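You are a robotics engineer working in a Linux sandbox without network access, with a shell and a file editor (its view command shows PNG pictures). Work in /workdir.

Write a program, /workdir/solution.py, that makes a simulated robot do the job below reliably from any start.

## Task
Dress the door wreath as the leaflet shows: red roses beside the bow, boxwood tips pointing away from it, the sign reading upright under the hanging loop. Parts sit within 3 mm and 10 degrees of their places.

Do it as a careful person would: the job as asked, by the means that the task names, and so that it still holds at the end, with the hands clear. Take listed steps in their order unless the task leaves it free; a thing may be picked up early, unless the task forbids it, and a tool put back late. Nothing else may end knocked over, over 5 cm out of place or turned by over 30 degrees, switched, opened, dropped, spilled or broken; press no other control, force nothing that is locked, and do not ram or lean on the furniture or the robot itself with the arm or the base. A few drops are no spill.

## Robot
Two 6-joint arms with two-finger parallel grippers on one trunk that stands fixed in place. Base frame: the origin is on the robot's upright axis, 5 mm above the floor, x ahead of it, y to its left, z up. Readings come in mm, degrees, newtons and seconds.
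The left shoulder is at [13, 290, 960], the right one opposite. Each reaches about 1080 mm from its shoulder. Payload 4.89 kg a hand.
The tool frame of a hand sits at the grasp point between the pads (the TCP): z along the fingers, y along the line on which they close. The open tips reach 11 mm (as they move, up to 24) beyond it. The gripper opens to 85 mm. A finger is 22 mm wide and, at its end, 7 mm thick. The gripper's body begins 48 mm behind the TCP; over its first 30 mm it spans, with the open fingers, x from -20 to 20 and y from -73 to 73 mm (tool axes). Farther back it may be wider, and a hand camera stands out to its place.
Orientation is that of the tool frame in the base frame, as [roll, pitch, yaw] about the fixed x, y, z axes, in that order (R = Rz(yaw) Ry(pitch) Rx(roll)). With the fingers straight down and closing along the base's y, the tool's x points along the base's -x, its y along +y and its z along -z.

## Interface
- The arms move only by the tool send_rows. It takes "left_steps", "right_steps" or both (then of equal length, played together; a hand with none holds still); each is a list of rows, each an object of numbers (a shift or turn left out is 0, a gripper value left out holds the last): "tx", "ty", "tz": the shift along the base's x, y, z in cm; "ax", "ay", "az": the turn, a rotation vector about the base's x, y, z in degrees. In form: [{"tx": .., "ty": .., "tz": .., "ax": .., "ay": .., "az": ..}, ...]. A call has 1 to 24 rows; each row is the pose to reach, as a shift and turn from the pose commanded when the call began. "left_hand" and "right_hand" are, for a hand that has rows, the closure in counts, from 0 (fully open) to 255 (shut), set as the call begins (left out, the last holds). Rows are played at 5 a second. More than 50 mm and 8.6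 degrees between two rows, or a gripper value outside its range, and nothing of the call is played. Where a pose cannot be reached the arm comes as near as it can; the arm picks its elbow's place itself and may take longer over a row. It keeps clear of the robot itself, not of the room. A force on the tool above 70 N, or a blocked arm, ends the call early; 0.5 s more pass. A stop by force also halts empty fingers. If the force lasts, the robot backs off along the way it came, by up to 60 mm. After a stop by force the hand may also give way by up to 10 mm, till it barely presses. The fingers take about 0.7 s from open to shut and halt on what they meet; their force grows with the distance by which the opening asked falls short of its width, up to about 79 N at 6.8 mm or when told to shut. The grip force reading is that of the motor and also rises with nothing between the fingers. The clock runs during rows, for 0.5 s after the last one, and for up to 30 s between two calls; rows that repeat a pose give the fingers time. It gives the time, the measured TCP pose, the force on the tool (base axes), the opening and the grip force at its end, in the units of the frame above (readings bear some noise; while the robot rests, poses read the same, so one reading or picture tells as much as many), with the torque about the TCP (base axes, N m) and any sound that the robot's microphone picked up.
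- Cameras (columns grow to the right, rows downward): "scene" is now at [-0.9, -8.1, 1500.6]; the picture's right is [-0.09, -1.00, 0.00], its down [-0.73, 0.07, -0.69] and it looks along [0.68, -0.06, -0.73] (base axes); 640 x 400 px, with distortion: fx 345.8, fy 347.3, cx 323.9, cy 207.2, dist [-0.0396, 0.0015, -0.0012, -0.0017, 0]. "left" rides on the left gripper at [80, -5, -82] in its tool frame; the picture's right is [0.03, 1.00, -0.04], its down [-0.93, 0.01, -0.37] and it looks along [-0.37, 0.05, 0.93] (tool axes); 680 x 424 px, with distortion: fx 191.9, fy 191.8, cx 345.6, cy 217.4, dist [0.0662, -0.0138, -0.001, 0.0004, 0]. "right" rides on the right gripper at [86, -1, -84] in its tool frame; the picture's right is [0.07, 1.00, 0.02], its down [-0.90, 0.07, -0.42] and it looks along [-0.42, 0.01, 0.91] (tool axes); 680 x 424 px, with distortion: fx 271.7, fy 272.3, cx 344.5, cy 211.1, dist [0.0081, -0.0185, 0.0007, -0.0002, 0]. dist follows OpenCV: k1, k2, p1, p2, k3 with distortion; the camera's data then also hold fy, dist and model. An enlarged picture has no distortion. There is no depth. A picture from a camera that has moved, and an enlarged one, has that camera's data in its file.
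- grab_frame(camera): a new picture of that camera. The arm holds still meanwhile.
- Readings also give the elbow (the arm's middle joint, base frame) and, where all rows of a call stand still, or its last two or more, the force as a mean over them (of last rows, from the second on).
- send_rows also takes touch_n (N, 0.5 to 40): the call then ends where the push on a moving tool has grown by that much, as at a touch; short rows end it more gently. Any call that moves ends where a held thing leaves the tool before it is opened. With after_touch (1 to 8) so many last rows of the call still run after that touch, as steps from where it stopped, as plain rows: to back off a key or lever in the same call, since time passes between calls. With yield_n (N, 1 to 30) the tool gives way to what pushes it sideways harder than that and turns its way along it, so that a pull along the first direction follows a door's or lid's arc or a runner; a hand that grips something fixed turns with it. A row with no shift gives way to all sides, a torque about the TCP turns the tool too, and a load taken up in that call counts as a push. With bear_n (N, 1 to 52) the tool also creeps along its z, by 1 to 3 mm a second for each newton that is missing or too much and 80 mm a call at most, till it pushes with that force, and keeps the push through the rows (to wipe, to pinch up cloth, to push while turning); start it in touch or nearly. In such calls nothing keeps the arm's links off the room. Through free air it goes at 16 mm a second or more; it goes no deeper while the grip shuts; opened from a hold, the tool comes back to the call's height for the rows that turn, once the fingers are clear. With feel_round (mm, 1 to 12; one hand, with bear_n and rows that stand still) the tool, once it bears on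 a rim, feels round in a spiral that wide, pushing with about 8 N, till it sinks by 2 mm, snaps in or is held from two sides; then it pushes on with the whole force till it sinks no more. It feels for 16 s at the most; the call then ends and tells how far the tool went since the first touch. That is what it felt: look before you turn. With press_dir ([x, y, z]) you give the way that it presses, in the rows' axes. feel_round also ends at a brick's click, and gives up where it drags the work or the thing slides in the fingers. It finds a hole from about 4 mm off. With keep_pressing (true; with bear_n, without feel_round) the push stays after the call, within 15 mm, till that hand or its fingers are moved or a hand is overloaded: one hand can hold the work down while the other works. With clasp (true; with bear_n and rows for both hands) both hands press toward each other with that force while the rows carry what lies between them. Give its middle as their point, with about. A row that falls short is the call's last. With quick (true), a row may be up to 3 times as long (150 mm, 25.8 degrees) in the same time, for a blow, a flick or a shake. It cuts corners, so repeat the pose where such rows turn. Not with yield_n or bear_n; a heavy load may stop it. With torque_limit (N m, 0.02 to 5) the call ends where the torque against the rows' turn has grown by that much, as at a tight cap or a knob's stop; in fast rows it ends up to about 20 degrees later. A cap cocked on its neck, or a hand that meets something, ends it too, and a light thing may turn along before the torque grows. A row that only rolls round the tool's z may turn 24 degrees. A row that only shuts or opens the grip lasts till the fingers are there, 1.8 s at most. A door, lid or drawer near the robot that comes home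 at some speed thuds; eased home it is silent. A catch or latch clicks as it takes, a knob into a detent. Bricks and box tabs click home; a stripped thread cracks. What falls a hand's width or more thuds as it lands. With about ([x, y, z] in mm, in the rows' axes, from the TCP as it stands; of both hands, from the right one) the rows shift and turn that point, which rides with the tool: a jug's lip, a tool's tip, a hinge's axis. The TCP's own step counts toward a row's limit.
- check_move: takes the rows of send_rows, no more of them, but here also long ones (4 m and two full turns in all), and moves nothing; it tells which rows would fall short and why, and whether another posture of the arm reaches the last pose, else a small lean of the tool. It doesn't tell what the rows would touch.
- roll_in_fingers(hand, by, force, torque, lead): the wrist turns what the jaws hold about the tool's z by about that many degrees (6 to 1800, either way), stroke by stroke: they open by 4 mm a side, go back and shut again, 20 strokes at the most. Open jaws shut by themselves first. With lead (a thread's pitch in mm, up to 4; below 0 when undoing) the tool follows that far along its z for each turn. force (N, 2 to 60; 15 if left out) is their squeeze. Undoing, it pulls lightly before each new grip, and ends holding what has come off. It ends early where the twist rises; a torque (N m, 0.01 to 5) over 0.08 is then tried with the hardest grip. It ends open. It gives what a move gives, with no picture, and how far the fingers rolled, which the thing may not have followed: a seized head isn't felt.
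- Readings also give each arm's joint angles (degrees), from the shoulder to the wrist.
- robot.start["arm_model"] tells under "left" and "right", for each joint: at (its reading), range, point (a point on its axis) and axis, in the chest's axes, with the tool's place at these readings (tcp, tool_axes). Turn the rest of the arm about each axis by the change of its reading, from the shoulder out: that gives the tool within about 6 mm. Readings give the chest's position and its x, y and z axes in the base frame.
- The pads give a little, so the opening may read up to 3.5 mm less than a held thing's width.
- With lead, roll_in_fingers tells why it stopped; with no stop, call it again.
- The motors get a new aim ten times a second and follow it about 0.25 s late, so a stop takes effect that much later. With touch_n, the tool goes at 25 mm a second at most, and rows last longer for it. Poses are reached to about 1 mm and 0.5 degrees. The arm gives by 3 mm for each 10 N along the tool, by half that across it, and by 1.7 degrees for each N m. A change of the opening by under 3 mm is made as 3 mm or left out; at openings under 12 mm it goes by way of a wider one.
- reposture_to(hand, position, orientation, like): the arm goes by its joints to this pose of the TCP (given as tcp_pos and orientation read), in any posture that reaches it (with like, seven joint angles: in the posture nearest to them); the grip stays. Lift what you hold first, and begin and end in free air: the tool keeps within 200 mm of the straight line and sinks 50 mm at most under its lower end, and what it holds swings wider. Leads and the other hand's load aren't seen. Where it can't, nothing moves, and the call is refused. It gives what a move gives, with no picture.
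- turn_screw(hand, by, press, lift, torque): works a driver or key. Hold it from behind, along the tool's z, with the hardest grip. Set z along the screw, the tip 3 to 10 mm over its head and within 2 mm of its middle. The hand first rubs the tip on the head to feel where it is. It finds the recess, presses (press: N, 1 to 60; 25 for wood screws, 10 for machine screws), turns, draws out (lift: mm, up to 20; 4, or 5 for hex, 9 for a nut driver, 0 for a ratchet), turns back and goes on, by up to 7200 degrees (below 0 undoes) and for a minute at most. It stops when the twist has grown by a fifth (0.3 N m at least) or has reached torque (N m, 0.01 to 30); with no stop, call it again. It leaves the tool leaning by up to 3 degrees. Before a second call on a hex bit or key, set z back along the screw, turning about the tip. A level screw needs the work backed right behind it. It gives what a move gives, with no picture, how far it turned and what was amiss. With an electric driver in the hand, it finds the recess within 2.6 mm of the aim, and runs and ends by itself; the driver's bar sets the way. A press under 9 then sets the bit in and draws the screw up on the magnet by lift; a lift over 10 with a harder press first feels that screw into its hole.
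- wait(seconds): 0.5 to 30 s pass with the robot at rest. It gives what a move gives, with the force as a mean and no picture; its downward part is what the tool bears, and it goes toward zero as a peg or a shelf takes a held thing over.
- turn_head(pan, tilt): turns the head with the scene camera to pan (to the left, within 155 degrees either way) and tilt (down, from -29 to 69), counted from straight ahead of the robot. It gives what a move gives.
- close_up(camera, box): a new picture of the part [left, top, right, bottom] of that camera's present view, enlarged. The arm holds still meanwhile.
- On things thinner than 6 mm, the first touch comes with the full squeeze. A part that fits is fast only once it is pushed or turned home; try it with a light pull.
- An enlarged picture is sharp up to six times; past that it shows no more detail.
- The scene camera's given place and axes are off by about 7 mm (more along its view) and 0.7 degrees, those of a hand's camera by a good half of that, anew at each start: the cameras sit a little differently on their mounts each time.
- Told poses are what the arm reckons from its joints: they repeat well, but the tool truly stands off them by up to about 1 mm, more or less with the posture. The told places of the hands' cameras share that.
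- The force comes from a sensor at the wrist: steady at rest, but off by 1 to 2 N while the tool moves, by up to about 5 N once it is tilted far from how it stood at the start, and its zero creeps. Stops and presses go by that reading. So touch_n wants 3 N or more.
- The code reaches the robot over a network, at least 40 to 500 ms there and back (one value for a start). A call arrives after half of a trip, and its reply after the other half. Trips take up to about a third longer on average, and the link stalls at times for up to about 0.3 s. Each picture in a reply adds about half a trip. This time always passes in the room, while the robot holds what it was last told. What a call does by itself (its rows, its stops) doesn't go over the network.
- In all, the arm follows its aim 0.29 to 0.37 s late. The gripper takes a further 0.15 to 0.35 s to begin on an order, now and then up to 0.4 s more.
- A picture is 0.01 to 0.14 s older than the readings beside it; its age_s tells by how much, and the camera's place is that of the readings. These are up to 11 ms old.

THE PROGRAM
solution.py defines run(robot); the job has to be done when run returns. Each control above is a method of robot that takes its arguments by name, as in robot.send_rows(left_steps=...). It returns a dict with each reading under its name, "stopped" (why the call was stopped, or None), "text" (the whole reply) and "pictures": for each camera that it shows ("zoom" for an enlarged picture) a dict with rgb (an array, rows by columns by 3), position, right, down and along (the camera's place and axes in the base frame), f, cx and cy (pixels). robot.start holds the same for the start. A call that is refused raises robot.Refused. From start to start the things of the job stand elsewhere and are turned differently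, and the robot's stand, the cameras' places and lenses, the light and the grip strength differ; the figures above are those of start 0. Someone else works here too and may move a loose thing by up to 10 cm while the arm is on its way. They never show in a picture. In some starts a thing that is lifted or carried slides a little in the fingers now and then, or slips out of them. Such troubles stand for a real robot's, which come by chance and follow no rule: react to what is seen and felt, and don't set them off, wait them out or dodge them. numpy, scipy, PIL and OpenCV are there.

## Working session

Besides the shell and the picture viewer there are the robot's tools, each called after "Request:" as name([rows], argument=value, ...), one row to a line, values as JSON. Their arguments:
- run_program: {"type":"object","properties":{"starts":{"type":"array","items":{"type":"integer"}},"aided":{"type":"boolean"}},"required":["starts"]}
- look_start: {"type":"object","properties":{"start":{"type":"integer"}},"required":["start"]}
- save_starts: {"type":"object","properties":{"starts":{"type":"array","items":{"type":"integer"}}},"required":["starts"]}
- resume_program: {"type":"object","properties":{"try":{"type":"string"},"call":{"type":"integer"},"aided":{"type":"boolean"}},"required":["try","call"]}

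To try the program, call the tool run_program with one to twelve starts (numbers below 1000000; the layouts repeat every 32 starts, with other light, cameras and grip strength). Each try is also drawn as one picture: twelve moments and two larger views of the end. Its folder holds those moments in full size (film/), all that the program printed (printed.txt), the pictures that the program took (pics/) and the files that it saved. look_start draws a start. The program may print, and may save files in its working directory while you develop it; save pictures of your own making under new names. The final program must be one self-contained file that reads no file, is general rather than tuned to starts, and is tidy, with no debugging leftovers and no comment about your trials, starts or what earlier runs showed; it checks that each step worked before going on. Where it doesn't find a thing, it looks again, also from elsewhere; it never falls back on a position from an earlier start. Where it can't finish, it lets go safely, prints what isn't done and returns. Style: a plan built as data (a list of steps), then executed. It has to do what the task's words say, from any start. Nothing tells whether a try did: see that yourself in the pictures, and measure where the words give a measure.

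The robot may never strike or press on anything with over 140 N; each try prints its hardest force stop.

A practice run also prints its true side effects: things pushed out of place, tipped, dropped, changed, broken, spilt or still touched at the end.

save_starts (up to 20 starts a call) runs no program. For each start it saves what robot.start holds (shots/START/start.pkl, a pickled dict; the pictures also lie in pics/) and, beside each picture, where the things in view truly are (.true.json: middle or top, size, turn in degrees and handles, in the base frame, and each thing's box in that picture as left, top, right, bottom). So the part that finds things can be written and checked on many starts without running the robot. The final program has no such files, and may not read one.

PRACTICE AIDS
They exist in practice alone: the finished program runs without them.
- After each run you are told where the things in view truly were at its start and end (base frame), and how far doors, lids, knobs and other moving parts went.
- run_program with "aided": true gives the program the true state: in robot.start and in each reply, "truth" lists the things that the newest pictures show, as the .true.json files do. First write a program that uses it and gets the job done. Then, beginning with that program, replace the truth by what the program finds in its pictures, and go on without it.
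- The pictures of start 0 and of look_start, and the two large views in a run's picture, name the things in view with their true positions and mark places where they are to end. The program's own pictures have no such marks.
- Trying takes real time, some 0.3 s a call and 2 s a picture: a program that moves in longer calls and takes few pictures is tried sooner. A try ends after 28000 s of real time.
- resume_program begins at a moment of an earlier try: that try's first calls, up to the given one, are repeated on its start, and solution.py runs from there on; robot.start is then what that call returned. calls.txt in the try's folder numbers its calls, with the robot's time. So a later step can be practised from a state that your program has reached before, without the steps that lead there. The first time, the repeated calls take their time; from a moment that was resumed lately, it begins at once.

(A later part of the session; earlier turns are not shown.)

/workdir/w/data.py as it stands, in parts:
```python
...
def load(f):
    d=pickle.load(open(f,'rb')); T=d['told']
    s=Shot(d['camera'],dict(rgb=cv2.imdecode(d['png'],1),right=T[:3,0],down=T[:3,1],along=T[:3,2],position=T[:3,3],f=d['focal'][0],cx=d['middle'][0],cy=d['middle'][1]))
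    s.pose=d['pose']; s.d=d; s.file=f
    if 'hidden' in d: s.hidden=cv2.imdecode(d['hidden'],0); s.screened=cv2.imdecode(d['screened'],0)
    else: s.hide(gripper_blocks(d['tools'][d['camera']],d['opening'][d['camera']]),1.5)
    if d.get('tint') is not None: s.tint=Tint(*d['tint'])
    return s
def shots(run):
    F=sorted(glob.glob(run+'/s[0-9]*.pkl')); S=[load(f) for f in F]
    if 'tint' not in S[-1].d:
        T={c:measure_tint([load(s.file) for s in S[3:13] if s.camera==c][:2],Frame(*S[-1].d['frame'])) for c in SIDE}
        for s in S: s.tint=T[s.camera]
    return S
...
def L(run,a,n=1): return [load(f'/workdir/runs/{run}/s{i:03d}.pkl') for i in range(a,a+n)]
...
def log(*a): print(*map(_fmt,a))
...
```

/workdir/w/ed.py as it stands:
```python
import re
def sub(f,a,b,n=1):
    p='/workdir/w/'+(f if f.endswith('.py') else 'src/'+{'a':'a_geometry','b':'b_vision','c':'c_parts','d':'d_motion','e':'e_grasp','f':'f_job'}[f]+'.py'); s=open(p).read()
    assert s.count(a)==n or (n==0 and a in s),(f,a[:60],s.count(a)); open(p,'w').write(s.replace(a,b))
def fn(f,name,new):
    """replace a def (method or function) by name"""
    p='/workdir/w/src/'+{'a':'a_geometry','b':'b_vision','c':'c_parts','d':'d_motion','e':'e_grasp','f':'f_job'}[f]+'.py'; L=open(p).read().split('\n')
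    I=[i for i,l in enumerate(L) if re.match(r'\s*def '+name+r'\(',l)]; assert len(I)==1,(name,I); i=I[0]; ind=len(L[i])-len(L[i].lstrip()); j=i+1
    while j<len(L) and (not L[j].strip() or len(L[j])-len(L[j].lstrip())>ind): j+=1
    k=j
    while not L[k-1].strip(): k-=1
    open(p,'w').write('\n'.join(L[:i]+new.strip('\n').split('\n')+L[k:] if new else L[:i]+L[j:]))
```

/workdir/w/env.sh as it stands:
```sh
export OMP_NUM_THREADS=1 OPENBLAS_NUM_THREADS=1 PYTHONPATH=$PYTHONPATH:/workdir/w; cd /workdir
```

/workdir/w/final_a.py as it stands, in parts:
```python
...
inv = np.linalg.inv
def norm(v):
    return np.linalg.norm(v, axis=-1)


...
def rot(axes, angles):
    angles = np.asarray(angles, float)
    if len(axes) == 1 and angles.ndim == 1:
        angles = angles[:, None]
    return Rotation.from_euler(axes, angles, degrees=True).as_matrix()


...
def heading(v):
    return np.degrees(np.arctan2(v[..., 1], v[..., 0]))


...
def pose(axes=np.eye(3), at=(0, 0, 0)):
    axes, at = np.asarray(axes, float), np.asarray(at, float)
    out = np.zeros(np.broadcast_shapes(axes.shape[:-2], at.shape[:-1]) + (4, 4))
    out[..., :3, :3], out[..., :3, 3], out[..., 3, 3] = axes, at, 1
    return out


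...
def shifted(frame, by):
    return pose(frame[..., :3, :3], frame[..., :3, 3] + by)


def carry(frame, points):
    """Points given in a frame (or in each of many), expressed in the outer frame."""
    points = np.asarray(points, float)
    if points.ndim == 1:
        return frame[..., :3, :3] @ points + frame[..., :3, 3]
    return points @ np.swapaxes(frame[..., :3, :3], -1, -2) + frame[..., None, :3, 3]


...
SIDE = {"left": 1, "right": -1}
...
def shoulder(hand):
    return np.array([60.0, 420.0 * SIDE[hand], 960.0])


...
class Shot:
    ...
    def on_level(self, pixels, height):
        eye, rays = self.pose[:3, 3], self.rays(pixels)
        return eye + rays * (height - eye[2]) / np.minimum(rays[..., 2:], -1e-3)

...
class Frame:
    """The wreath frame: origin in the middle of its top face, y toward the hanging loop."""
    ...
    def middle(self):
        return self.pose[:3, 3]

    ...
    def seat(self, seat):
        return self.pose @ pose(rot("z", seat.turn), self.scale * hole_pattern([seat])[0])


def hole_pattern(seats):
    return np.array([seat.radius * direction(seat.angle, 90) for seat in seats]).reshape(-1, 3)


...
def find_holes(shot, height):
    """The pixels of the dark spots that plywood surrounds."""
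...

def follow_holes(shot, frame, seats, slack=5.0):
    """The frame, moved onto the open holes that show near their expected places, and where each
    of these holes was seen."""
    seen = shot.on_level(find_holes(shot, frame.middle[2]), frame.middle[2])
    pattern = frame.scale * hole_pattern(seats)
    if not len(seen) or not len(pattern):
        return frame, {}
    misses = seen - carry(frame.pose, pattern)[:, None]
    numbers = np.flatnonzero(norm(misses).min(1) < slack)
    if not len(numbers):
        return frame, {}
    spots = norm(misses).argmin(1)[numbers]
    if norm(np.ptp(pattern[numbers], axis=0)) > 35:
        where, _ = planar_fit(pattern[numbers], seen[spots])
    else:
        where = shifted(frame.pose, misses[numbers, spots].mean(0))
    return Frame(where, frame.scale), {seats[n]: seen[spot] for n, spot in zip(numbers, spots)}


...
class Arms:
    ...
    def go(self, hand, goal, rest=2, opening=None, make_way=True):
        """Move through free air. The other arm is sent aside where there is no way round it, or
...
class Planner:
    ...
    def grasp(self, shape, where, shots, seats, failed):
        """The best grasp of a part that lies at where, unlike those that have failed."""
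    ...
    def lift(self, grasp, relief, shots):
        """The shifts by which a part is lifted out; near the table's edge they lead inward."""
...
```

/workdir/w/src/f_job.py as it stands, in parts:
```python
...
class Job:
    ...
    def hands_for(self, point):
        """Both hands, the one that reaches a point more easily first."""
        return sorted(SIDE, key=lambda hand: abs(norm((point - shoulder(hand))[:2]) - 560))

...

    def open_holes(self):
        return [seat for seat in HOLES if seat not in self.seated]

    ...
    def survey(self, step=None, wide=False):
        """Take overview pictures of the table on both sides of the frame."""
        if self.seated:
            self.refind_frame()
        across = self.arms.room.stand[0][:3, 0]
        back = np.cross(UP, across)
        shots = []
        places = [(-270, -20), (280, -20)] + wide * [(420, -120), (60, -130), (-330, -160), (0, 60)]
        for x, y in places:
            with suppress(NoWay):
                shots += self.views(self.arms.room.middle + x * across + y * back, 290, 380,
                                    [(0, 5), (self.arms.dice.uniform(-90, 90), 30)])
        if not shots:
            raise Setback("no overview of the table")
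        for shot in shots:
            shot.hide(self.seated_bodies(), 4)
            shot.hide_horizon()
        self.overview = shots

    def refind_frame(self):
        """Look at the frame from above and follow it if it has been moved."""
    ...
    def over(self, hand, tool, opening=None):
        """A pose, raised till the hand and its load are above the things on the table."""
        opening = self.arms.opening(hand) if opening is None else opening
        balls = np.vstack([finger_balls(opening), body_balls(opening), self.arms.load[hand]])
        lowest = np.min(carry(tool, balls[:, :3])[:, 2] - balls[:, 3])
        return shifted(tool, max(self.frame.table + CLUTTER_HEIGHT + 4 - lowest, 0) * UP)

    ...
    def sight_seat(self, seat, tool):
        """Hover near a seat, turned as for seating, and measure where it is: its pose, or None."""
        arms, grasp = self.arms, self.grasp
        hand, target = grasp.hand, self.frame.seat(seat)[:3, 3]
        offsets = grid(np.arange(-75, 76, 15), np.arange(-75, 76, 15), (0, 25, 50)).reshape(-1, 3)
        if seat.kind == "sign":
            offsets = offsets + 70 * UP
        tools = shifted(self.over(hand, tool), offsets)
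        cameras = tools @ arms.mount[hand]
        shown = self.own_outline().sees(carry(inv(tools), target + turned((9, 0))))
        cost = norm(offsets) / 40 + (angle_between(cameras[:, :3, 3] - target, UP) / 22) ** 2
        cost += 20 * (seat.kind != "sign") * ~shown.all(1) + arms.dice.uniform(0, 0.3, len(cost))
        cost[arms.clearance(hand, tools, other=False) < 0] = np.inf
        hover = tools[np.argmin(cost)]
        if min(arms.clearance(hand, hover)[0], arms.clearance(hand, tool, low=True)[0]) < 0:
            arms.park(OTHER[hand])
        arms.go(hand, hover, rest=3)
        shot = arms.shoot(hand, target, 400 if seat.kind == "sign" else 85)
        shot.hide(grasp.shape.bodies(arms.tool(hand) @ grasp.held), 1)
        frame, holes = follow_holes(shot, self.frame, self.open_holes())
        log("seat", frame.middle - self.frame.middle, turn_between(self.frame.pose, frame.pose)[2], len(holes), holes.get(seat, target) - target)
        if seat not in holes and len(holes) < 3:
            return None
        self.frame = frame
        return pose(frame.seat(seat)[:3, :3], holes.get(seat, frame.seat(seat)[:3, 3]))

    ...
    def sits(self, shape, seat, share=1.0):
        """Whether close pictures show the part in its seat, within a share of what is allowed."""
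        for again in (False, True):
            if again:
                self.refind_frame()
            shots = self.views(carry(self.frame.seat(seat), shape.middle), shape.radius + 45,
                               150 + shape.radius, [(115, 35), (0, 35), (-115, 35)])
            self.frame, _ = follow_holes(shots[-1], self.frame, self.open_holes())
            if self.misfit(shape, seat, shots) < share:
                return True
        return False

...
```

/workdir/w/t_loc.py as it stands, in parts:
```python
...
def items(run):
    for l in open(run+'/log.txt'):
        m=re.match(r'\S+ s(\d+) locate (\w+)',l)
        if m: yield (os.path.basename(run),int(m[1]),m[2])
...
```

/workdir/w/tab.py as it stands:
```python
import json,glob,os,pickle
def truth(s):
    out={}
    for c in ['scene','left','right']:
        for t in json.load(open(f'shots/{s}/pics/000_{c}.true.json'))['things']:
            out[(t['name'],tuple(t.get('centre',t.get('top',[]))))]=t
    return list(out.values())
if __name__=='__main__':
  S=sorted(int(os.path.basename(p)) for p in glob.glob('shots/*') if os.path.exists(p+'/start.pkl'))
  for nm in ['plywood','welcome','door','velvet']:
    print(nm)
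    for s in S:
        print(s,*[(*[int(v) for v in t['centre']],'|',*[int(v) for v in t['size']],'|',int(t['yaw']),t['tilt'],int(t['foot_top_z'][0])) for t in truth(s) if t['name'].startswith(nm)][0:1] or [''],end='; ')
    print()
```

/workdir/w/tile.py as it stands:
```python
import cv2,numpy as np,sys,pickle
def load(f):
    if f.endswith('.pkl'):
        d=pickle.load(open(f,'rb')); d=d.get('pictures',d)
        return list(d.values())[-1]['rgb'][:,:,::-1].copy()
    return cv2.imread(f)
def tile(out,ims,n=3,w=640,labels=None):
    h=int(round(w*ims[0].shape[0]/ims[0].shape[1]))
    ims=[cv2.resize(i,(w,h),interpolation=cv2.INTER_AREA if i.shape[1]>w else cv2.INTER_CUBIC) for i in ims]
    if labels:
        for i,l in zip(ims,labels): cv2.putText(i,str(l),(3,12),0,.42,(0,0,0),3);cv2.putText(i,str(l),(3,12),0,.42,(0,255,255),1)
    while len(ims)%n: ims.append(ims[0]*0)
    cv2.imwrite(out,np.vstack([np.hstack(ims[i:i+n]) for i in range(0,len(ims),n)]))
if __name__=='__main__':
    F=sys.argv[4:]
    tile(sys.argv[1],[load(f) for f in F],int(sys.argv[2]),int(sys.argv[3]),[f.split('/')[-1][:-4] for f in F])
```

Request:
run_program(starts=[47,60,36,42,43,44], aided=true)

```text
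start 47: the program ran to its end; ended at 1285 s after 690 calls; force stops 0; side effects: none; picture: runs/018_start47/film.png
truly, at the start (base frame, mm): plywood wreath frame middle [771.0, 16.0, 747.0], turned -41.0 degrees; boxwood pick middle [787.0, -262.0, 753.0], turned 153.0 degrees; boxwood pick middle [489.0, 13.0, 752.0], turned 2.0 degrees; boxwood pick middle [898.0, -148.0, 761.0], turned 52.0 degrees; boxwood pick middle [581.0, 135.0, 761.0], turned 49.0 degrees; red felt rose middle [1037.0, -191.0, 756.0], turned 3.0 degrees; red felt rose middle [714.0, 234.0, 759.0], turned -176.0 degrees; cream felt rose middle [954.0, -32.0, 754.0], turned -28.0 degrees; cream felt rose middle [627.0, 187.0, 758.0], turned -163.0 degrees; berry pick middle [878.0, -306.0, 750.0], turned -102.0 degrees; berry pick middle [1081.0, -134.0, 758.0], turned 73.0 degrees; velvet bow pick middle [974.0, -319.0, 751.0], turned 87.0 degrees; welcome sign middle [522.0, 202.0, 755.0], turned 36.0 degrees; left pick board middle [552.0, 178.0, 743.0], turned -41.0 degrees; door wreath leaflet middle [978.0, 222.0, 861.0], turned -42.0 degrees
truly, at the end (base frame, mm): plywood wreath frame middle [770.0, 17.0, 747.0], turned -41.0 degrees; boxwood pick middle [870.0, -8.0, 756.0], turned 83.0 degrees; boxwood pick middle [652.0, 31.0, 756.0], turned 77.0 degrees; boxwood pick middle [730.0, 112.0, 756.0], turned 15.0 degrees; boxwood pick middle [802.0, -98.0, 756.0], turned 23.0 degrees; red felt rose middle [652.0, -23.0, 753.0], turned -16.0 degrees; red felt rose middle [750.0, -106.0, 753.0], turned 125.0 degrees; cream felt rose middle [814.0, 101.0, 753.0], turned -18.0 degrees; cream felt rose middle [846.0, 74.0, 753.0], turned 124.0 degrees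; berry pick middle [864.0, 42.0, 755.0], turned 76.0 degrees; berry pick middle [780.0, 113.0, 755.0], turned 70.0 degrees; velvet bow pick middle [679.0, -91.0, 755.0], turned -37.0 degrees; welcome sign middle [764.0, 10.0, 754.0], turned -41.0 degrees
The wreath is dressed.
seated 12 real 1101 cpu 129 pics 231

start 60: the program ran to its end; ended at 1347 s after 739 calls; force stops 0; side effects: none; picture: runs/018_start60/film.png
truly, at the start (base frame, mm): plywood wreath frame middle [718.0, -152.0, 749.0], turned -50.0 degrees; boxwood pick middle [757.0, -445.0, 756.0], turned -146.0 degrees; boxwood pick middle [484.0, -103.0, 758.0], turned -141.0 degrees; boxwood pick middle [852.0, -346.0, 762.0], turned 28.0 degrees; boxwood pick middle [586.0, -6.0, 762.0], turned 36.0 degrees; red felt rose middle [936.0, -401.0, 759.0], turned 28.0 degrees; red felt rose middle [686.0, 122.0, 760.0], turned -37.0 degrees; cream felt rose middle [961.0, -286.0, 759.0], turned 151.0 degrees; cream felt rose middle [640.0, 34.0, 759.0], turned 134.0 degrees; berry pick middle [844.0, -224.0, 746.0], turned -118.0 degrees; berry pick middle [1037.0, -437.0, 752.0], turned 54.0 degrees; velvet bow pick middle [934.0, -528.0, 752.0], turned 134.0 degrees; welcome sign middle [531.0, 73.0, 756.0], turned 24.0 degrees; left pick board middle [569.0, 41.0, 745.0], turned -54.0 degrees; door wreath leaflet middle [947.0, 17.0, 862.0], turned -50.0 degrees
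truly, at the end (base frame, mm): plywood wreath frame middle [722.0, -153.0, 749.0], turned -50.0 degrees; boxwood pick middle [612.0, -122.0, 757.0], turned 69.0 degrees; boxwood pick middle [812.0, -192.0, 757.0], turned 76.0 degrees; boxwood pick middle [699.0, -57.0, 757.0], turned 6.0 degrees; boxwood pick middle [734.0, -266.0, 757.0], turned 14.0 degrees; red felt rose middle [604.0, -172.0, 754.0], turned 8.0 degrees; red felt rose middle [683.0, -266.0, 754.0], turned -134.0 degrees; cream felt rose middle [803.0, -111.0, 754.0], turned 111.0 degrees; cream felt rose middle [777.0, -81.0, 754.0], turned 106.0 degrees; berry pick middle [746.0, -63.0, 756.0], turned -167.0 degrees; berry pick middle [815.0, -144.0, 756.0], turned 90.0 degrees; velvet bow pick middle [618.0, -240.0, 756.0], turned -52.0 degrees; welcome sign middle [715.0, -159.0, 755.0], turned -50.0 degrees
The wreath is dressed.
seated 12 real 1170 cpu 137 pics 253

start 36: the program ran to its end; ended at 1152 s after 611 calls; force stops 0; side effects: none; picture: runs/018_start36/film.png
truly, at the start (base frame, mm): plywood wreath frame middle [700.0, -185.0, 751.0], turned -64.0 degrees; boxwood pick middle [744.0, -463.0, 760.0], turned 164.0 degrees; boxwood pick middle [462.0, -73.0, 761.0], turned -4.0 degrees; boxwood pick middle [804.0, -363.0, 764.0], turned 32.0 degrees; boxwood pick middle [549.0, -48.0, 764.0], turned 39.0 degrees; red felt rose middle [864.0, -473.0, 757.0], turned -170.0 degrees; red felt rose middle [683.0, 46.0, 763.0], turned -168.0 degrees; cream felt rose middle [884.0, -272.0, 760.0], turned -1.0 degrees; cream felt rose middle [604.0, -4.0, 762.0], turned 160.0 degrees; berry pick middle [677.0, -406.0, 761.0], turned -44.0 degrees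; berry pick middle [948.0, -519.0, 754.0], turned -106.0 degrees; velvet bow pick middle [825.0, -549.0, 755.0], turned -60.0 degrees; welcome sign middle [492.0, 50.0, 758.0], turned -160.0 degrees; left pick board middle [528.0, 1.0, 746.0], turned -51.0 degrees; right pick board middle [843.0, -399.0, 746.0], turned -58.0 degrees; door wreath leaflet middle [911.0, 14.0, 863.0], turned -44.0 degrees
truly, at the end (base frame, mm): plywood wreath frame middle [701.0, -186.0, 751.0], turned -64.0 degrees; boxwood pick middle [785.0, -250.0, 759.0], turned 63.0 degrees; boxwood pick middle [703.0, -81.0, 759.0], turned -7.0 degrees; boxwood pick middle [597.0, -125.0, 759.0], turned 53.0 degrees; boxwood pick middle [685.0, -306.0, 759.0], turned 1.0 degrees; red felt rose middle [575.0, -174.0, 757.0], turned -63.0 degrees; red felt rose middle [632.0, -293.0, 757.0], turned 155.0 degrees; cream felt rose middle [796.0, -164.0, 757.0], turned 102.0 degrees; cream felt rose middle [777.0, -126.0, 757.0], turned 100.0 degrees; berry pick middle [750.0, -100.0, 758.0], turned -62.0 degrees; berry pick middle [800.0, -202.0, 758.0], turned -2.0 degrees; velvet bow pick middle [572.0, -250.0, 759.0], turned -61.0 degrees; welcome sign middle [693.0, -190.0, 757.0], turned -64.0 degrees
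The wreath is dressed.
seated 12 real 974 cpu 114 pics 213

start 42: the program ran to its end; ended at 1566 s after 689 calls; force stops 0; side effects: none; picture: runs/018_start42/film.png
truly, at the start (base frame, mm): plywood wreath frame middle [691.0, 0.0, 747.0], turned -31.0 degrees; boxwood pick middle [836.0, -240.0, 756.0], turned 46.0 degrees; boxwood pick middle [422.0, 46.0, 750.0], turned -36.0 degrees; boxwood pick middle [842.0, -144.0, 760.0], turned 63.0 degrees; boxwood pick middle [535.0, 175.0, 760.0], turned 60.0 degrees; red felt rose middle [1015.0, -208.0, 749.0], turned -66.0 degrees; red felt rose middle [609.0, 309.0, 758.0], turned 98.0 degrees; cream felt rose middle [865.0, -16.0, 758.0], turned -105.0 degrees; cream felt rose middle [569.0, 232.0, 757.0], turned -63.0 degrees; berry pick middle [923.0, -89.0, 757.0], turned -84.0 degrees; berry pick middle [975.0, -79.0, 759.0], turned 103.0 degrees; velvet bow pick middle [917.0, -268.0, 757.0], turned -54.0 degrees; welcome sign middle [470.0, 231.0, 754.0], turned 36.0 degrees; door wreath leaflet middle [891.0, 252.0, 856.0], turned -47.0 degrees; left pick board middle [501.0, 211.0, 743.0], turned -30.0 degrees; right pick board middle [891.0, -154.0, 743.0], turned -27.0 degrees
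truly, at the end (base frame, mm): plywood wreath frame middle [691.0, 0.0, 747.0], turned -31.0 degrees; boxwood pick middle [739.0, -102.0, 755.0], turned 30.0 degrees; boxwood pick middle [639.0, 83.0, 755.0], turned 27.0 degrees; boxwood pick middle [789.0, -8.0, 755.0], turned 93.0 degrees; boxwood pick middle [578.0, -5.0, 755.0], turned 86.0 degrees; red felt rose middle [691.0, -118.0, 752.0], turned -63.0 degrees; red felt rose middle [587.0, -54.0, 752.0], turned 63.0 degrees; cream felt rose middle [754.0, 66.0, 752.0], turned -141.0 degrees; cream felt rose middle [720.0, 86.0, 752.0], turned -18.0 degrees; berry pick middle [686.0, 93.0, 754.0], turned -46.0 degrees; berry pick middle [776.0, 38.0, 754.0], turned 150.0 degrees; velvet bow pick middle [622.0, -114.0, 754.0], turned -29.0 degrees; welcome sign middle [687.0, -7.0, 753.0], turned -31.0 degrees
The wreath is dressed.
seated 12 real 1292 cpu 123 pics 220

start 43: the program ran to its end; ended at 1387 s after 680 calls; force stops 0; side effects: none; picture: runs/018_start43/film.png
truly, at the start (base frame, mm): plywood wreath frame middle [688.0, -47.0, 750.0], turned -43.0 degrees; boxwood pick middle [753.0, -312.0, 759.0], turned 162.0 degrees; boxwood pick middle [461.0, 10.0, 763.0], turned 58.0 degrees; boxwood pick middle [820.0, -228.0, 763.0], turned 37.0 degrees; boxwood pick middle [505.0, 81.0, 763.0], turned 58.0 degrees; red felt rose middle [987.0, -271.0, 759.0], turned -174.0 degrees; red felt rose middle [522.0, 227.0, 761.0], turned -138.0 degrees; cream felt rose middle [922.0, -151.0, 761.0], turned 128.0 degrees; cream felt rose middle [542.0, 139.0, 761.0], turned 130.0 degrees; berry pick middle [939.0, -191.0, 760.0], turned -166.0 degrees; berry pick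 middle [864.0, -426.0, 753.0], turned 67.0 degrees; velvet bow pick middle [834.0, -348.0, 763.0], turned 37.0 degrees; welcome sign middle [425.0, 153.0, 757.0], turned -125.0 degrees; left pick board middle [471.0, 119.0, 746.0], turned -32.0 degrees; door wreath leaflet middle [881.0, 155.0, 864.0], turned -46.0 degrees; right pick board middle [860.0, -259.0, 746.0], turned -53.0 degrees
truly, at the end (base frame, mm): plywood wreath frame middle [690.0, -44.0, 750.0], turned -44.0 degrees; boxwood pick middle [715.0, -159.0, 758.0], turned 19.0 degrees; boxwood pick middle [656.0, 51.0, 758.0], turned 13.0 degrees; boxwood pick middle [575.0, -24.0, 758.0], turned 72.0 degrees; boxwood pick middle [786.0, -74.0, 758.0], turned 81.0 degrees; red felt rose middle [572.0, -76.0, 756.0], turned 174.0 degrees; red felt rose middle [663.0, -164.0, 756.0], turned -89.0 degrees; cream felt rose middle [768.0, 8.0, 756.0], turned 91.0 degrees; cream felt rose middle [739.0, 36.0, 756.0], turned 70.0 degrees; berry pick middle [784.0, -25.0, 757.0], turned -52.0 degrees; berry pick middle [705.0, 50.0, 757.0], turned 93.0 degrees; velvet bow pick middle [594.0, -144.0, 758.0], turned -45.0 degrees; welcome sign middle [683.0, -50.0, 756.0], turned -44.0 degrees
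The wreath is dressed.
seated 12 real 1173 cpu 129 pics 224

start 44: the program ran to its end; ended at 1092 s after 590 calls; force stops 0; side effects: none; picture: runs/018_start44/film.png
truly, at the start (base frame, mm): plywood wreath frame middle [692.0, -70.0, 757.0], turned -54.0 degrees; boxwood pick middle [795.0, -191.0, 764.0], turned 41.0 degrees; boxwood pick middle [414.0, -36.0, 760.0], turned -141.0 degrees; boxwood pick middle [767.0, -364.0, 767.0], turned 57.0 degrees; boxwood pick middle [519.0, 88.0, 771.0], turned 59.0 degrees; red felt rose middle [951.0, -379.0, 759.0], turned -39.0 degrees; red felt rose middle [587.0, 203.0, 768.0], turned -124.0 degrees; cream felt rose middle [906.0, -145.0, 768.0], turned -24.0 degrees; cream felt rose middle [555.0, 149.0, 768.0], turned -167.0 degrees; berry pick middle [825.0, -283.0, 767.0], turned 12.0 degrees; berry pick middle [1025.0, -263.0, 760.0], turned -106.0 degrees; velvet bow pick middle [881.0, -444.0, 761.0], turned 172.0 degrees; welcome sign middle [428.0, 164.0, 760.0], turned -154.0 degrees; left pick board middle [482.0, 127.0, 752.0], turned -31.0 degrees; right pick board middle [853.0, -264.0, 752.0], turned -48.0 degrees; door wreath leaflet middle [885.0, 126.0, 872.0], turned -47.0 degrees
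truly, at the end (base frame, mm): plywood wreath frame middle [693.0, -70.0, 757.0], turned -54.0 degrees; boxwood pick middle [677.0, 34.0, 765.0], turned 2.0 degrees; boxwood pick middle [787.0, -119.0, 765.0], turned 70.0 degrees; boxwood pick middle [697.0, -192.0, 765.0], turned 9.0 degrees; boxwood pick middle [579.0, -27.0, 765.0], turned 64.0 degrees; red felt rose middle [643.0, -187.0, 763.0], turned -25.0 degrees; red felt rose middle [566.0, -79.0, 763.0], turned -148.0 degrees; cream felt rose middle [759.0, 3.0, 763.0], turned 75.0 degrees; cream felt rose middle [784.0, -32.0, 763.0], turned -178.0 degrees; berry pick middle [727.0, 24.0, 764.0], turned 7.0 degrees; berry pick middle [793.0, -68.0, 764.0], turned -85.0 degrees; velvet bow pick middle [575.0, -154.0, 765.0], turned -55.0 degrees; welcome sign middle [685.0, -75.0, 763.0], turned -55.0 degrees
The wreath is dressed.
seated 12 real 942 cpu 114 pics 202
```

View /workdir/runs/018_start44/film.png

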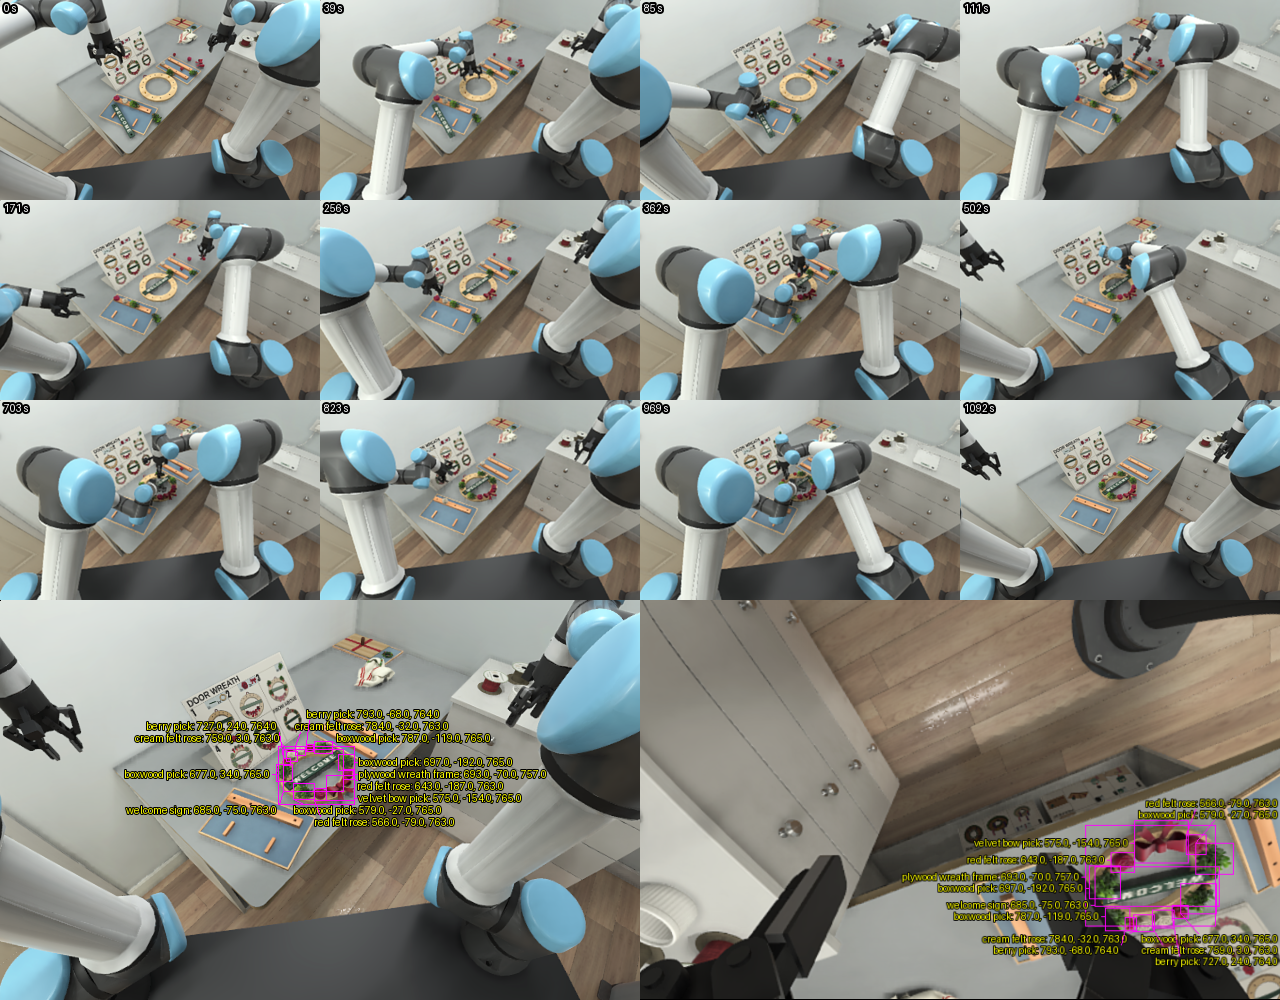

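```bash
. /workdir/w/env.sh; w/skim '018*'; ls runs/018_start44 | grep -v pkl; ls runs/018_start44/film
```

```text
== 018_start36: 
== 018_start42: 125:f6 919:f14 928:f14 937:f14 947:f14 956:f14 1105:f10 1114:f10 1123:f10 1130:f10 1140:f10 1405:f6 
== 018_start43: | 397  red another way | | 580  stopped the held thing left the tool; [[635 88 979]] | | 585  SETBACK stopped in row 10 (right hand): the held thing left the tool; the commanded pose is now the measured one | 674:f15 679:f15 685:f15 
== 018_start44: 
== 018_start47: | 346  SHORT [[23.5 40 76 -28.6 -27.2 -128]] [22.6 39.7 76 -28.8 -25.5 -129] [22.5 39.7 0 76 145 116 129] clock: 346.3 | | 759  boxwood another way | | 921  berry another way | 
== 018_start60: | 169  stopped the held thing left the tool; [[845 -399 851]] | | 171  SETBACK stopped in row 4 (right hand): the held thing left the tool; the commanded pose is now the measured one | 556:f11 727:f12 | 890  berry another way | | 967  berry another way | 
calls.txt
film
film.png
log.txt
pics
printed.txt
solution.py
00_0s.png
01_39s.png
02_85s.png
03_111s.png
04_171s.png
05_256s.png
06_362s.png
07_502s.png
08_703s.png
09_823s.png
10_969s.png
11_1092s.png
```

```bash
. /workdir/w/env.sh; w/lg 018_start43 520 730 | cut -c1-150; echo; w/lg 018_start47 320 370 | cut -c1-400; echo; w/lg 018_start42 880 1000 'true|seat|feel|in hand' | cut -c1-120;  w/lg 018_start42 1060 1190 'true|seat|feel|in hand|grip' | cut -c1-120
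```

```text
530 s86 hover [-0.1 1.4 0] 83 84
536 s86 feel [0.1 -0.3 -0.7] [-0.3 -0.5 0.4] None
539 s86 grip 46.9 46.7 19.2 [-0.4 -0.5 0.3]
559 s92 in hand [0.6 0.5 1.7] [-0.4 -0.1 3.2] [85 94 88 89 98] 4
559 s92 true held [-0.2 -0.3 0.5] tilt 0.3 0 -1.6
559 s92 seating lower left boxwood 1.1 0.5
575 s93 seat [0 0 0] 0 0 [0 0 0]
580 s95 stopped the held thing left the tool; [[635 88 979]]
585 s95 SETBACK stopped in row 10 (right hand): the held thing left the tool; the commanded pose is now the measured one
587 s96 letters 93 97
587 s96 frame [3.2 0.9 0] -1.4 8
601 s100 guess boxwood [823 -225 771]
615 s104 locate boxwood [817 -228 757] 0 [78 80 81 79] [1.8 6 9.4 4.8]
615 s104 true found [-1.4 0.6 -0.3] tilt 0 0 1.7
615 s104 grasp right 0.2 [0 14.6 0 0.2 2] tilt 0 hold 0 46.9 60 True [0 0]
625 s105 hover [1.5 1.2 0] 76 79
630 s105 feel [-0.1 0.3 0.4] [-0.2 -0.7 0.4] None
632 s105 grip 46.9 46.7 19 [0 0.3 0.4]
652 s111 in hand [-0.4 -0.3 -0.2] [0 -0.1 -1.7] [84 94 90 90 97] 4
652 s111 true held [-0.5 -0.9 0.5] tilt 0.2 0 1.5
652 s111 seating lower left boxwood 0.3 0.1
667 s112 seat [0.1 0.4 0] 0 1 [0.1 0.4 0]
674 s112 feel [0.2 0.2 15.1] [-0.1 -0.8 0.5] the force on the tool changed
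679 s112 feel [-0.2 -0.1 15.1] [-0.3 -0.5 0.8] the force on the tool changed
685 s112 feel [-0.2 0.5 15.3] [-0.1 -0.5 0.8] the force on the tool changed
694 s112 feel [0.3 -0.3 1.7] [-0.1 -0.6 2.7] None
708 s115 sits lower left boxwood [-0.5 0.8 1.6] -1.6 100 [84 83 85]
708 s115 guess boxwood [507 84 771]
728 s119 locate boxwood [504 80 758] 0 [80 77 80 78] [7 3.6 10.6 4.4]
728 s119 true found [-0.4 0.6 0.3] tilt 0 0 -1.7
728 s119 grasp right 0.6 [0 15.2 0 0.6 2] tilt 0 hold 0 46.9 60 True [0 0]

332 s71 locate red [1080 -141 752] 69 [64 69 58 68] [8.2 5.3 0 0]
335 s72 letters 93 97
335 s72 frame [2.2 9.5 0] 4.9 9
346 s75 SHORT [[23.5 40 76 -28.6 -27.2 -128]] [22.6 39.7 76 -28.8 -25.5 -129] [22.5 39.7 0 76 145 116 129] clock: 346.3
351 s76 guess red [713 232 769]
370 s80 locate red [714 234 756] 0 [98 99 98 98] [0 0.2 0 0.3]
370 s80 true found [0.4 0.2 -0.3] tilt 0 0 
370 s80 grasp left 0.2 [0 16.8 0 0.2 2] tilt 0 hold 0 34.4 47.4 True [0 0]

901 s138 in hand [0 -0.5 -0.7] [2.5 0.9 2.1] [86 91 96 95 92] 4
901 s138 true held [0.5 0.1 -0.4] tilt 2.4 3 -1.5
901 s138 seating upper left boxwood 0.1 2.7
911 s139 seat [0.3 0 0] 0 2 [0.4 0 0]
919 s139 feel [0.2 -0.3 14.2] [0.6 -0.7 0.3] the force on the tool changed
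928 s139 feel [-0.1 0.1 14.3] [0.7 -0.2 0.4] the force on the tool changed
937 s139 feel [-0.5 0.2 14.3] [0.6 -0.2 1] the force on the tool changed
947 s139 feel [0.5 0.4 14.3] [1.1 0 0.9] the force on the tool changed
956 s139 feel [-0.4 0.3 14.1] [0.6 -0.1 1.2] the force on the tool changed
978 s145 in hand [4.1 0.5 0.1] [-1.9 0.3 -0.5] [86 94 95 95 90] 4
978 s145 true held [-0.1 -0.8 -0.2] tilt 1.6 2 -1.9
978 s145 seating upper left boxwood 0 1.4
991 s146 seat [-0.2 0.1 0] 0 2 [-0.2 0.1 0]
1000 s146 feel [0.2 -0.1 1] [0.1 0.1 2] None
1060 s154 grip 24.9 26.7 35.6 [-0.2 0 -0.2]
1084 s160 in hand [0.4 -1.5 0.2] [10.6 -0.5 0] [93 94 89 89 80] 4
1084 s160 true held [0.3 0.4 0.5] tilt 10.1 3 
1084 s160 seating left berries 2.2 10.6
1097 s161 seat [-0.5 0 0] 0 1 [-0.5 0 0]
1105 s161 feel [-0.5 0.3 9.7] [-0.5 0.7 0.7] the force on the tool changed
1114 s161 feel [0.3 0 10.2] [-0.8 0.8 0.4] the force on the tool changed
1123 s161 feel [-0.3 -0.3 9.5] [-0.5 0.6 0.2] the force on the tool changed
1130 s161 feel [0 0.2 9.7] [-0.6 0.7 0.2] the force on the tool changed
1140 s161 feel [-0.1 0 9.8] [-0.2 -0.4 0] the force on the tool changed
1165 s167 in hand [0 1.6 0.8] [-12.2 0.5 -0.2] [92 95 91 90 83] 4
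1165 s167 true held [0.3 0.3 0.9] tilt 1.2 0 
1165 s167 seating left berries 1.2 1.6
1179 s168 seat [0.3 0.3 0] 0 1 [0.3 0.3 0]
1188 s168 feel [-0.4 0 -0.1] [0 0.1 0.9] None
```

```bash
. /workdir/w/env.sh; cat > w/t_track.py <<'E'
import sys,glob,pickle,numpy as np
from scipy.spatial.transform import Rotation as R
for run in sorted(glob.glob('/workdir/runs/'+sys.argv[1])):
    ref=None; out=[]; last=None
    for f in sorted(glob.glob(run+'/s*.pkl')):
        d=pickle.load(open(f,'rb'))
        T=[t for t in d['truth'] or [] if 'plywood' in t['name']]
        if not T or not d['frame'] or d['tag'] in('find_frame','find_leaflet','calibrate'): continue
        t=T[0]; P=d['frame'][0]; yaw=np.degrees(np.arctan2(P[1,0],P[0,0]))
        loc=P[:3,:3].T@(np.array(t['centre'])-P[:3,3])
        if ref is None: ref=loc
        e=np.r_[(loc-ref)[:2],(t['yaw']-yaw+180)%360-180]
        cur=np.r_[t['centre'][:2],t['yaw']]
        if last is None: last=(e,cur)
        if abs(e-last[0]).max()>1.6 or abs(cur-last[1]).max()>1.6:
            out.append('%s %s err(%.1f %.1f %.1f) moved(%.0f %.0f %.0f)'%(f[-7:-4],d['tag'][:6],*e,*(cur-last[1]))); last=(e,cur)
    print(run[-11:],' | '.join(out))
E
python3 w/t_track.py '01[678]*'; w/lg 018_start47 270 335 | cut -c1-130
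```

```text
016_start56 081 examin err(2.3 3.8 -1.9) moved(-1 0 0) | 094 sight_ err(-0.6 0.4 -0.2) moved(0 0 0)
016_start69 076 examin err(1.2 3.2 -0.8) moved(0 1 0) | 088 sits err(1.5 -1.0 -0.8) moved(0 0 0) | 091 examin err(0.9 2.7 -0.8) moved(0 0 0) | 104 sight_ err(-0.0 0.9 0.3) moved(0 0 0)
016_start71 061 examin err(-2.6 5.0 3.1) moved(0 0 0) | 074 sight_ err(0.9 -0.0 0.1) moved(0 0 0) | 078 examin err(2.1 1.8 -1.0) moved(0 0 0) | 090 sits err(2.4 -2.5 -1.0) moved(0 0 0) | 093 examin err(1.6 -0.1 -0.1) moved(0 0 0) | 185 sits err(-0.2 -0.4 -0.4) moved(-1 -1 -1)
016_start79 
016_start91 070 examin err(-5.4 7.7 3.7) moved(0 1 0) | 088 sight_ err(-0.6 0.9 0.0) moved(0 0 0)
016_start95 050 examin err(1.9 1.6 -0.6) moved(1 0 0) | 065 examin err(-5.7 8.7 4.1) moved(0 0 0) | 078 sight_ err(1.1 0.9 -0.3) moved(0 0 0) | 135 sits err(-1.2 -0.2 -0.3) moved(0 0 0) | 138 examin err(1.0 1.1 -0.3) moved(0 0 0)
017_start34 151 examin err(2.0 -0.3 -0.2) moved(0 0 0) | 163 sits err(-0.4 1.1 -0.3) moved(0 1 0) | 198 sits err(0.6 -2.3 0.7) moved(-2 -2 1) | 202 check_ err(1.1 0.5 0.2) moved(0 0 0)
017_start50 065 examin err(2.9 3.8 -1.6) moved(0 0 0) | 078 sight_ err(-0.4 0.0 -0.5) moved(0 0 0) | 200 examin err(1.6 -0.7 -0.2) moved(0 0 0) | 226 examin err(-0.1 1.3 -0.2) moved(0 -1 0) | 241 examin err(-0.4 -0.4 -0.4) moved(0 0 -1) | 287 check_ err(1.7 1.1 -0.8) moved(1 0 0)
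017_start51 
017_start54 089 refind err(6.4 9.0 -5.2) moved(0 0 0) | 090 sits err(-0.1 -0.3 0.4) moved(0 0 0) | 150 sits err(-0.7 -0.7 0.5) moved(1 2 0)
017_start96 058 sits err(-1.1 -1.1 0.4) moved(-2 1 0) | 093 sits err(-0.9 1.0 0.5) moved(1 0 0)
018_start36 061 examin err(-3.1 4.1 2.0) moved(1 -1 0) | 070 survey err(0.1 1.0 -0.1) moved(0 0 0) | 089 examin err(-2.2 -0.6 0.1) moved(0 1 0) | 101 sits err(0.4 1.8 -0.1) moved(1 -1 0) | 131 sits err(0.1 -0.3 -0.1) moved(0 0 0)
018_start42 
018_start43 058 sits err(0.3 1.4 0.3) moved(2 1 0) | 081 examin err(2.1 2.7 -0.9) moved(-1 0 0) | 096 survey err(-0.1 -0.1 0.5) moved(0 0 0) | 157 sits err(-0.0 0.9 -0.1) moved(1 2 -1)
018_start44 027 survey err(-0.3 -2.0 0.0) moved(-1 0 0) | 058 sits err(0.1 0.4 0.3) moved(1 0 0) | 076 examin err(3.7 4.7 -1.8) moved(0 0 0) | 089 sight_ err(-0.2 -0.4 -0.0) moved(0 0 0)
018_start47 063 examin err(-5.9 9.1 4.5) moved(1 0 0) | 072 survey err(0.8 0.8 -0.5) moved(0 0 0) | 179 sits err(-0.5 0.2 -0.4) moved(-2 1 0)
018_start60 071 examin err(5.8 -8.9 -5.1) moved(1 1 1) | 080 survey err(-0.5 0.8 0.3) moved(0 0 0) | 099 examin err(-3.5 -3.9 1.8) moved(0 -1 0) | 112 sight_ err(0.3 0.3 0.3) moved(0 0 0) | 116 examin err(-2.4 1.3 0.3) moved(0 1 0) | 128 sits err(-0.3 -0.2 0.4) moved(0 0 0) | 143 sits err(1.2 -0.5 0.4) moved(1 -2 0) | 146 examin err(-0.5 -0.2 0.6) moved(0 0 0) | 195 sits err(1.5 1.0 -0.3) moved(1 0 -1) | 198 examin err(-0.9 0.9 -0.3) moved(0 0 0)
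271 s59 in hand [2 0 -0.8] [10.3 0.4 22.8] [95 81 93 92 93] 4
271 s59 true held [-0.3 -0.2 0.4] tilt 24.8 25 
271 s59 seating left red rose 1 24.5
282 s60 seat [0.1 -0.7 0] -0.2 2 [0 -0.3 0]
289 s60 feel [0.6 -0.6 0.8] [-0.5 -1.3 0.6] None
302 s63 sits left red rose [4 0.2 0.5] 0 99 [99 96 96]
302 s63 guess red [879 -305 758]
318 s67 locate red [874 -302 745] 51 [52 68 69 57] [0 0.9 0.9 0]
318 s67 guess red [1083 -133 758]
332 s71 locate red [1080 -141 752] 69 [64 69 58 68] [8.2 5.3 0 0]
335 s72 letters 93 97
335 s72 frame [2.2 9.5 0] 4.9 9
```

```bash
. /workdir/w/env.sh; sed -n 1,40p w/data.py; cat > w/t_follow.py <<'E'
import sys,glob,pickle,re
from data import *
for run in sorted(glob.glob('/workdir/runs/'+sys.argv[1])):
    name=run.split('/')[-1]; out=[]
    for l in open(run+'/log.txt'):
        m=re.match(r'\S+ s(\d+) sits (.*?) \[',l)
        if not m: continue
        n=int(m[1])-1; d=pickle.load(open(run+'/s%03d.pkl'%n,'rb'))
        if d['tag']!='sits': continue
        s=L(name,n,1)[0]; fr=Frame(*d['frame']); seats=[h for h in HOLES if h.name not in d['seated']]
        f2,holes=follow_holes(s,fr,seats)
        for h,p in holes.items():
            e=p-fr.seat(h)[:3,3]
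            if norm(e)>1.8: out.append('%d %s:%s %.1f'%(n,m[2],h.name,norm(e)))
    print(name,' | '.join(out))
E
python3 w/t_follow.py '01[678]*'
```

```text
import sys,glob,pickle,time,os; sys.path.insert(0,'/workdir/w')
for _f in sorted(glob.glob('/workdir/w/src/*.py')): exec(compile(open(_f).read(),_f,'exec'))
from tile import tile
from tab import truth as start_truth
np.set_printoptions(precision=1,suppress=True,linewidth=170)
def load(f):
    d=pickle.load(open(f,'rb')); T=d['told']
    s=Shot(d['camera'],dict(rgb=cv2.imdecode(d['png'],1),right=T[:3,0],down=T[:3,1],along=T[:3,2],position=T[:3,3],f=d['focal'][0],cx=d['middle'][0],cy=d['middle'][1]))
    s.pose=d['pose']; s.d=d; s.file=f
    if 'hidden' in d: s.hidden=cv2.imdecode(d['hidden'],0); s.screened=cv2.imdecode(d['screened'],0)
    else: s.hide(gripper_blocks(d['tools'][d['camera']],d['opening'][d['camera']]),1.5)
    if d.get('tint') is not None: s.tint=Tint(*d['tint'])
    return s
def shots(run):
    F=sorted(glob.glob(run+'/s[0-9]*.pkl')); S=[load(f) for f in F]
    if 'tint' not in S[-1].d:
        T={c:measure_tint([load(s.file) for s in S[3:13] if s.camera==c][:2],Frame(*S[-1].d['frame'])) for c in SIDE}
        for s in S: s.tint=T[s.camera]
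    return S
def classes(s):
    C=s.colours; im=np.zeros(s.rgb.shape,np.float32)
    for n,c in dict(red=(255,0,0),leaf=(0,255,0),cream=(255,255,255),wood=(200,140,0),paint=(0,200,200),felt=(0,0,200),grey=(70,70,70),dark=(60,0,80)).items(): im+=C[n][...,None]*np.array(c)
    return np.clip(im,0,255).astype(np.uint8)
def groups(S):
    G={}
    for s in S: G.setdefault((s.d['tag'],tuple(np.round(s.d['target']))),[]).append(s)
    return G
RUNS=sorted(glob.glob('/workdir/runs/009_*')+glob.glob('/workdir/runs/010_*'))
def crop(s,P,r,im=None,n=200):
    im=s.rgb if im is None else im
    u=s.project(P); k=2*r*s.pixels_per_mm(P)/n
    return cv2.warpAffine(im,np.array([[k,0,u[0]-k*n/2],[0,k,u[1]-k*n/2]]),(n,n),flags=cv2.WARP_INVERSE_MAP|cv2.INTER_LINEAR)[...,::-1].copy()
def case_shots(c):
    S=[load(f) for f in c['files']]
    for s in S: s.tint=Tint(*c['tint'])
    return S
def cases(kind=None): return [c for c in pickle.load(open('/workdir/w/cases.pkl','rb')) if kind in(None,c['kind'])]
def overlay(s,shape,W,r=50,n=160,im=None):
    im=(s.rgb if im is None else im).copy()
    for m,c in shape.pieces: cv2.polylines(im,[s.outline(carry(W,c))],True,dict(wood=(255,255,0),dark=(255,0,255)).get(m,(0,255,255)),1 if n>250 else 2)
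016_start56 50 bow:bow 2.5 | 80 right red rose:right red rose 4.7
016_start69 75 right red rose:right red rose 1.9 | 90 lower left boxwood:lower right boxwood 3.8
016_start71 60 left red rose:left red rose 3.1 | 92 lower left boxwood:lower right boxwood 3.8 | 92 lower left boxwood:left cream rose 3.2 | 142 upper left boxwood:left cream rose 1.8
016_start79 
016_start91 69 left red rose:left red rose 3.9 | 91 right red rose:right red rose 2.7
016_start95 49 bow:bow 4.8 | 64 left red rose:left red rose 3.7 | 137 upper left boxwood:upper right boxwood 2.4 | 137 upper left boxwood:left berries 2.5 | 137 upper left boxwood:left cream rose 2.8
017_start34 
017_start50 64 right red rose:right red rose 3.2 | 118 lower left boxwood:upper right boxwood 2.6
017_start51 135 upper left boxwood:left berries 2.2 | 135 upper left boxwood:left cream rose 1.9
017_start54 45 bow:bow 3.0 | 88 right red rose:right red rose 4.9
017_start96 125 upper left boxwood:upper right boxwood 2.3
018_start36 25 sign:lower right boxwood 1.8 | 25 sign:upper right boxwood 2.1 | 88 right red rose:right red rose 3.8 | 133 upper left boxwood:upper right boxwood 2.7
018_start42 75 right red rose:right red rose 3.7
018_start43 80 right red rose:right red rose 2.4
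018_start44 60 left red rose:lower right boxwood 2.4 | 75 right red rose:right red rose 4.8
018_start47 62 left red rose:left red rose 4.4
018_start60 70 left red rose:left red rose 4.8 | 98 right red rose:right red rose 4.7 | 115 lower left boxwood:lower right boxwood 2.3 | 145 upper left boxwood:left cream rose 2.1 | 145 upper left boxwood:right cream rose 2.3 | 197 left berries:right berries 2.8 | 197 left berries:left cream rose 2.1 | 197 left berries:right cream rose 2.4
```

```bash
. /workdir/w/env.sh; python3 - <<'E'
from ed import *
fn('b','follow_holes','''
def follow_holes(shot, frame, seats, slack=5.0):
    """The frame, moved onto the open holes that show near their expected places, and where each
    of these holes was seen. Holes that lie close together turn the frame only a little."""
    seen = shot.on_level(find_holes(shot, frame.middle[2]), frame.middle[2])
    expected = carry(frame.pose, frame.scale * hole_pattern(seats))
    gaps = norm(seen - expected[:, None])
    numbers = np.flatnonzero(gaps.min(1, initial=slack) < slack)
    if not len(numbers):
        return frame, {}
    seen, expected = seen[gaps.argmin(1)[numbers]], expected[numbers]
    levers = expected - expected.mean(0)
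    twist = np.cross(levers, seen - expected)[:, 2].sum() / (np.sum(levers ** 2) + 40 ** 2)
    where = pose(rot("z", np.degrees(twist)), seen.mean(0)) @ shifted(frame.pose, -expected.mean(0))
    return Frame(where, frame.scale), {seats[number]: at for number, at in zip(numbers, seen)}
''')
sub('f','''    def open_holes(self):
        return [seat for seat in HOLES if seat not in self.seated]''','''    def open_holes(self, but=None):
        return [seat for seat in HOLES if seat not in self.seated and seat != but]''')
sub('f','follow_holes(shots[-1], self.frame, self.open_holes())','follow_holes(shots[-1], self.frame, self.open_holes(but=seat))')
sub('f','''        frame, holes = follow_holes(shot, self.frame, self.open_holes())
        log("seat"''','''        frame, holes = follow_holes(shot, self.frame, self.open_holes(), slack=8.0)
        log("seat"''')
sub('f','''        """Both hands, the one that reaches a point more easily first."""
        return sorted(SIDE, key=lambda hand: abs(norm((point - shoulder(hand))[:2]) - 560))''','''        """Both hands: an empty one first, else the one that reaches a point more easily."""
        return sorted(SIDE, key=lambda hand: (len(self.arms.load[hand]),
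                                              abs(norm((point - shoulder(hand))[:2]) - 560)))''')
sub('f','''                    break
                self.refind_frame()
            else:''','''                    break
                aside = self.over(grasp.hand, shifted(grasp.tool, grasp.lift[-1]))
                self.arms.go(grasp.hand, aside)
                self.refind_frame()
            else:''')
E
cat > w/t_follow2.py <<'E'
import sys,glob,pickle,re
from data import *
R=[]
for run in sorted(glob.glob('/workdir/runs/'+sys.argv[1])):
    name=run.split('/')[-1]; out=[]
    d0=pickle.load(open(run+'/s014.pkl','rb'))
    for k in range(13,18):
        d0=pickle.load(open(run+'/s%03d.pkl'%k,'rb')); T=[t for t in d0['truth'] if 'plywood' in t['name']]
        if T and d0['tag']!='calibrate': break
    ref=carry(inv(d0['frame'][0]),T[0]['centre'])
    for l in open(run+'/log.txt'):
        m=re.match(r'\S+ s(\d+) sits (.*?) \[',l)
        if not m: continue
        n=int(m[1])-1; d=pickle.load(open(run+'/s%03d.pkl'%n,'rb'))
        T=[t for t in d['truth'] if 'plywood' in t['name']]
        if d['tag']!='sits' or not T: continue
        s=L(name,n,1)[0]; fr=Frame(*d['frame']); seats=[h for h in HOLES if h.name not in d['seated'] and h.name!=m[2]]
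        f2,holes=follow_holes(s,fr,seats)
        e=[np.r_[norm((carry(f.pose,ref)-T[0]['centre'])[:2]),abs(heading(f.pose[:3,0])-T[0]['yaw'])] for f in (fr,f2)]
        R.append(np.r_[e[0],e[1],len(holes)])
        if e[1][0]>2.5 or e[1][1]>1.5: print(name,n,m[2],R[-1])
R=np.array(R); print(len(R),np.sqrt((R**2).mean(0)).round(2),R.max(0))
E
python3 w/t_follow2.py '01[678]*'
```

```text
016_start69 90 lower left boxwood [1.8 0.8 2.9 0.8 1. ]
016_start71 157 left berries [1.6 0.4 2.6 0.4 3. ]
018_start60 115 lower left boxwood [0.8 0.3 2.8 0.3 1. ]
207 [1.  0.4 1.1 0.4 3.5] [ 3.5  1.   2.9  0.8 11. ]
```

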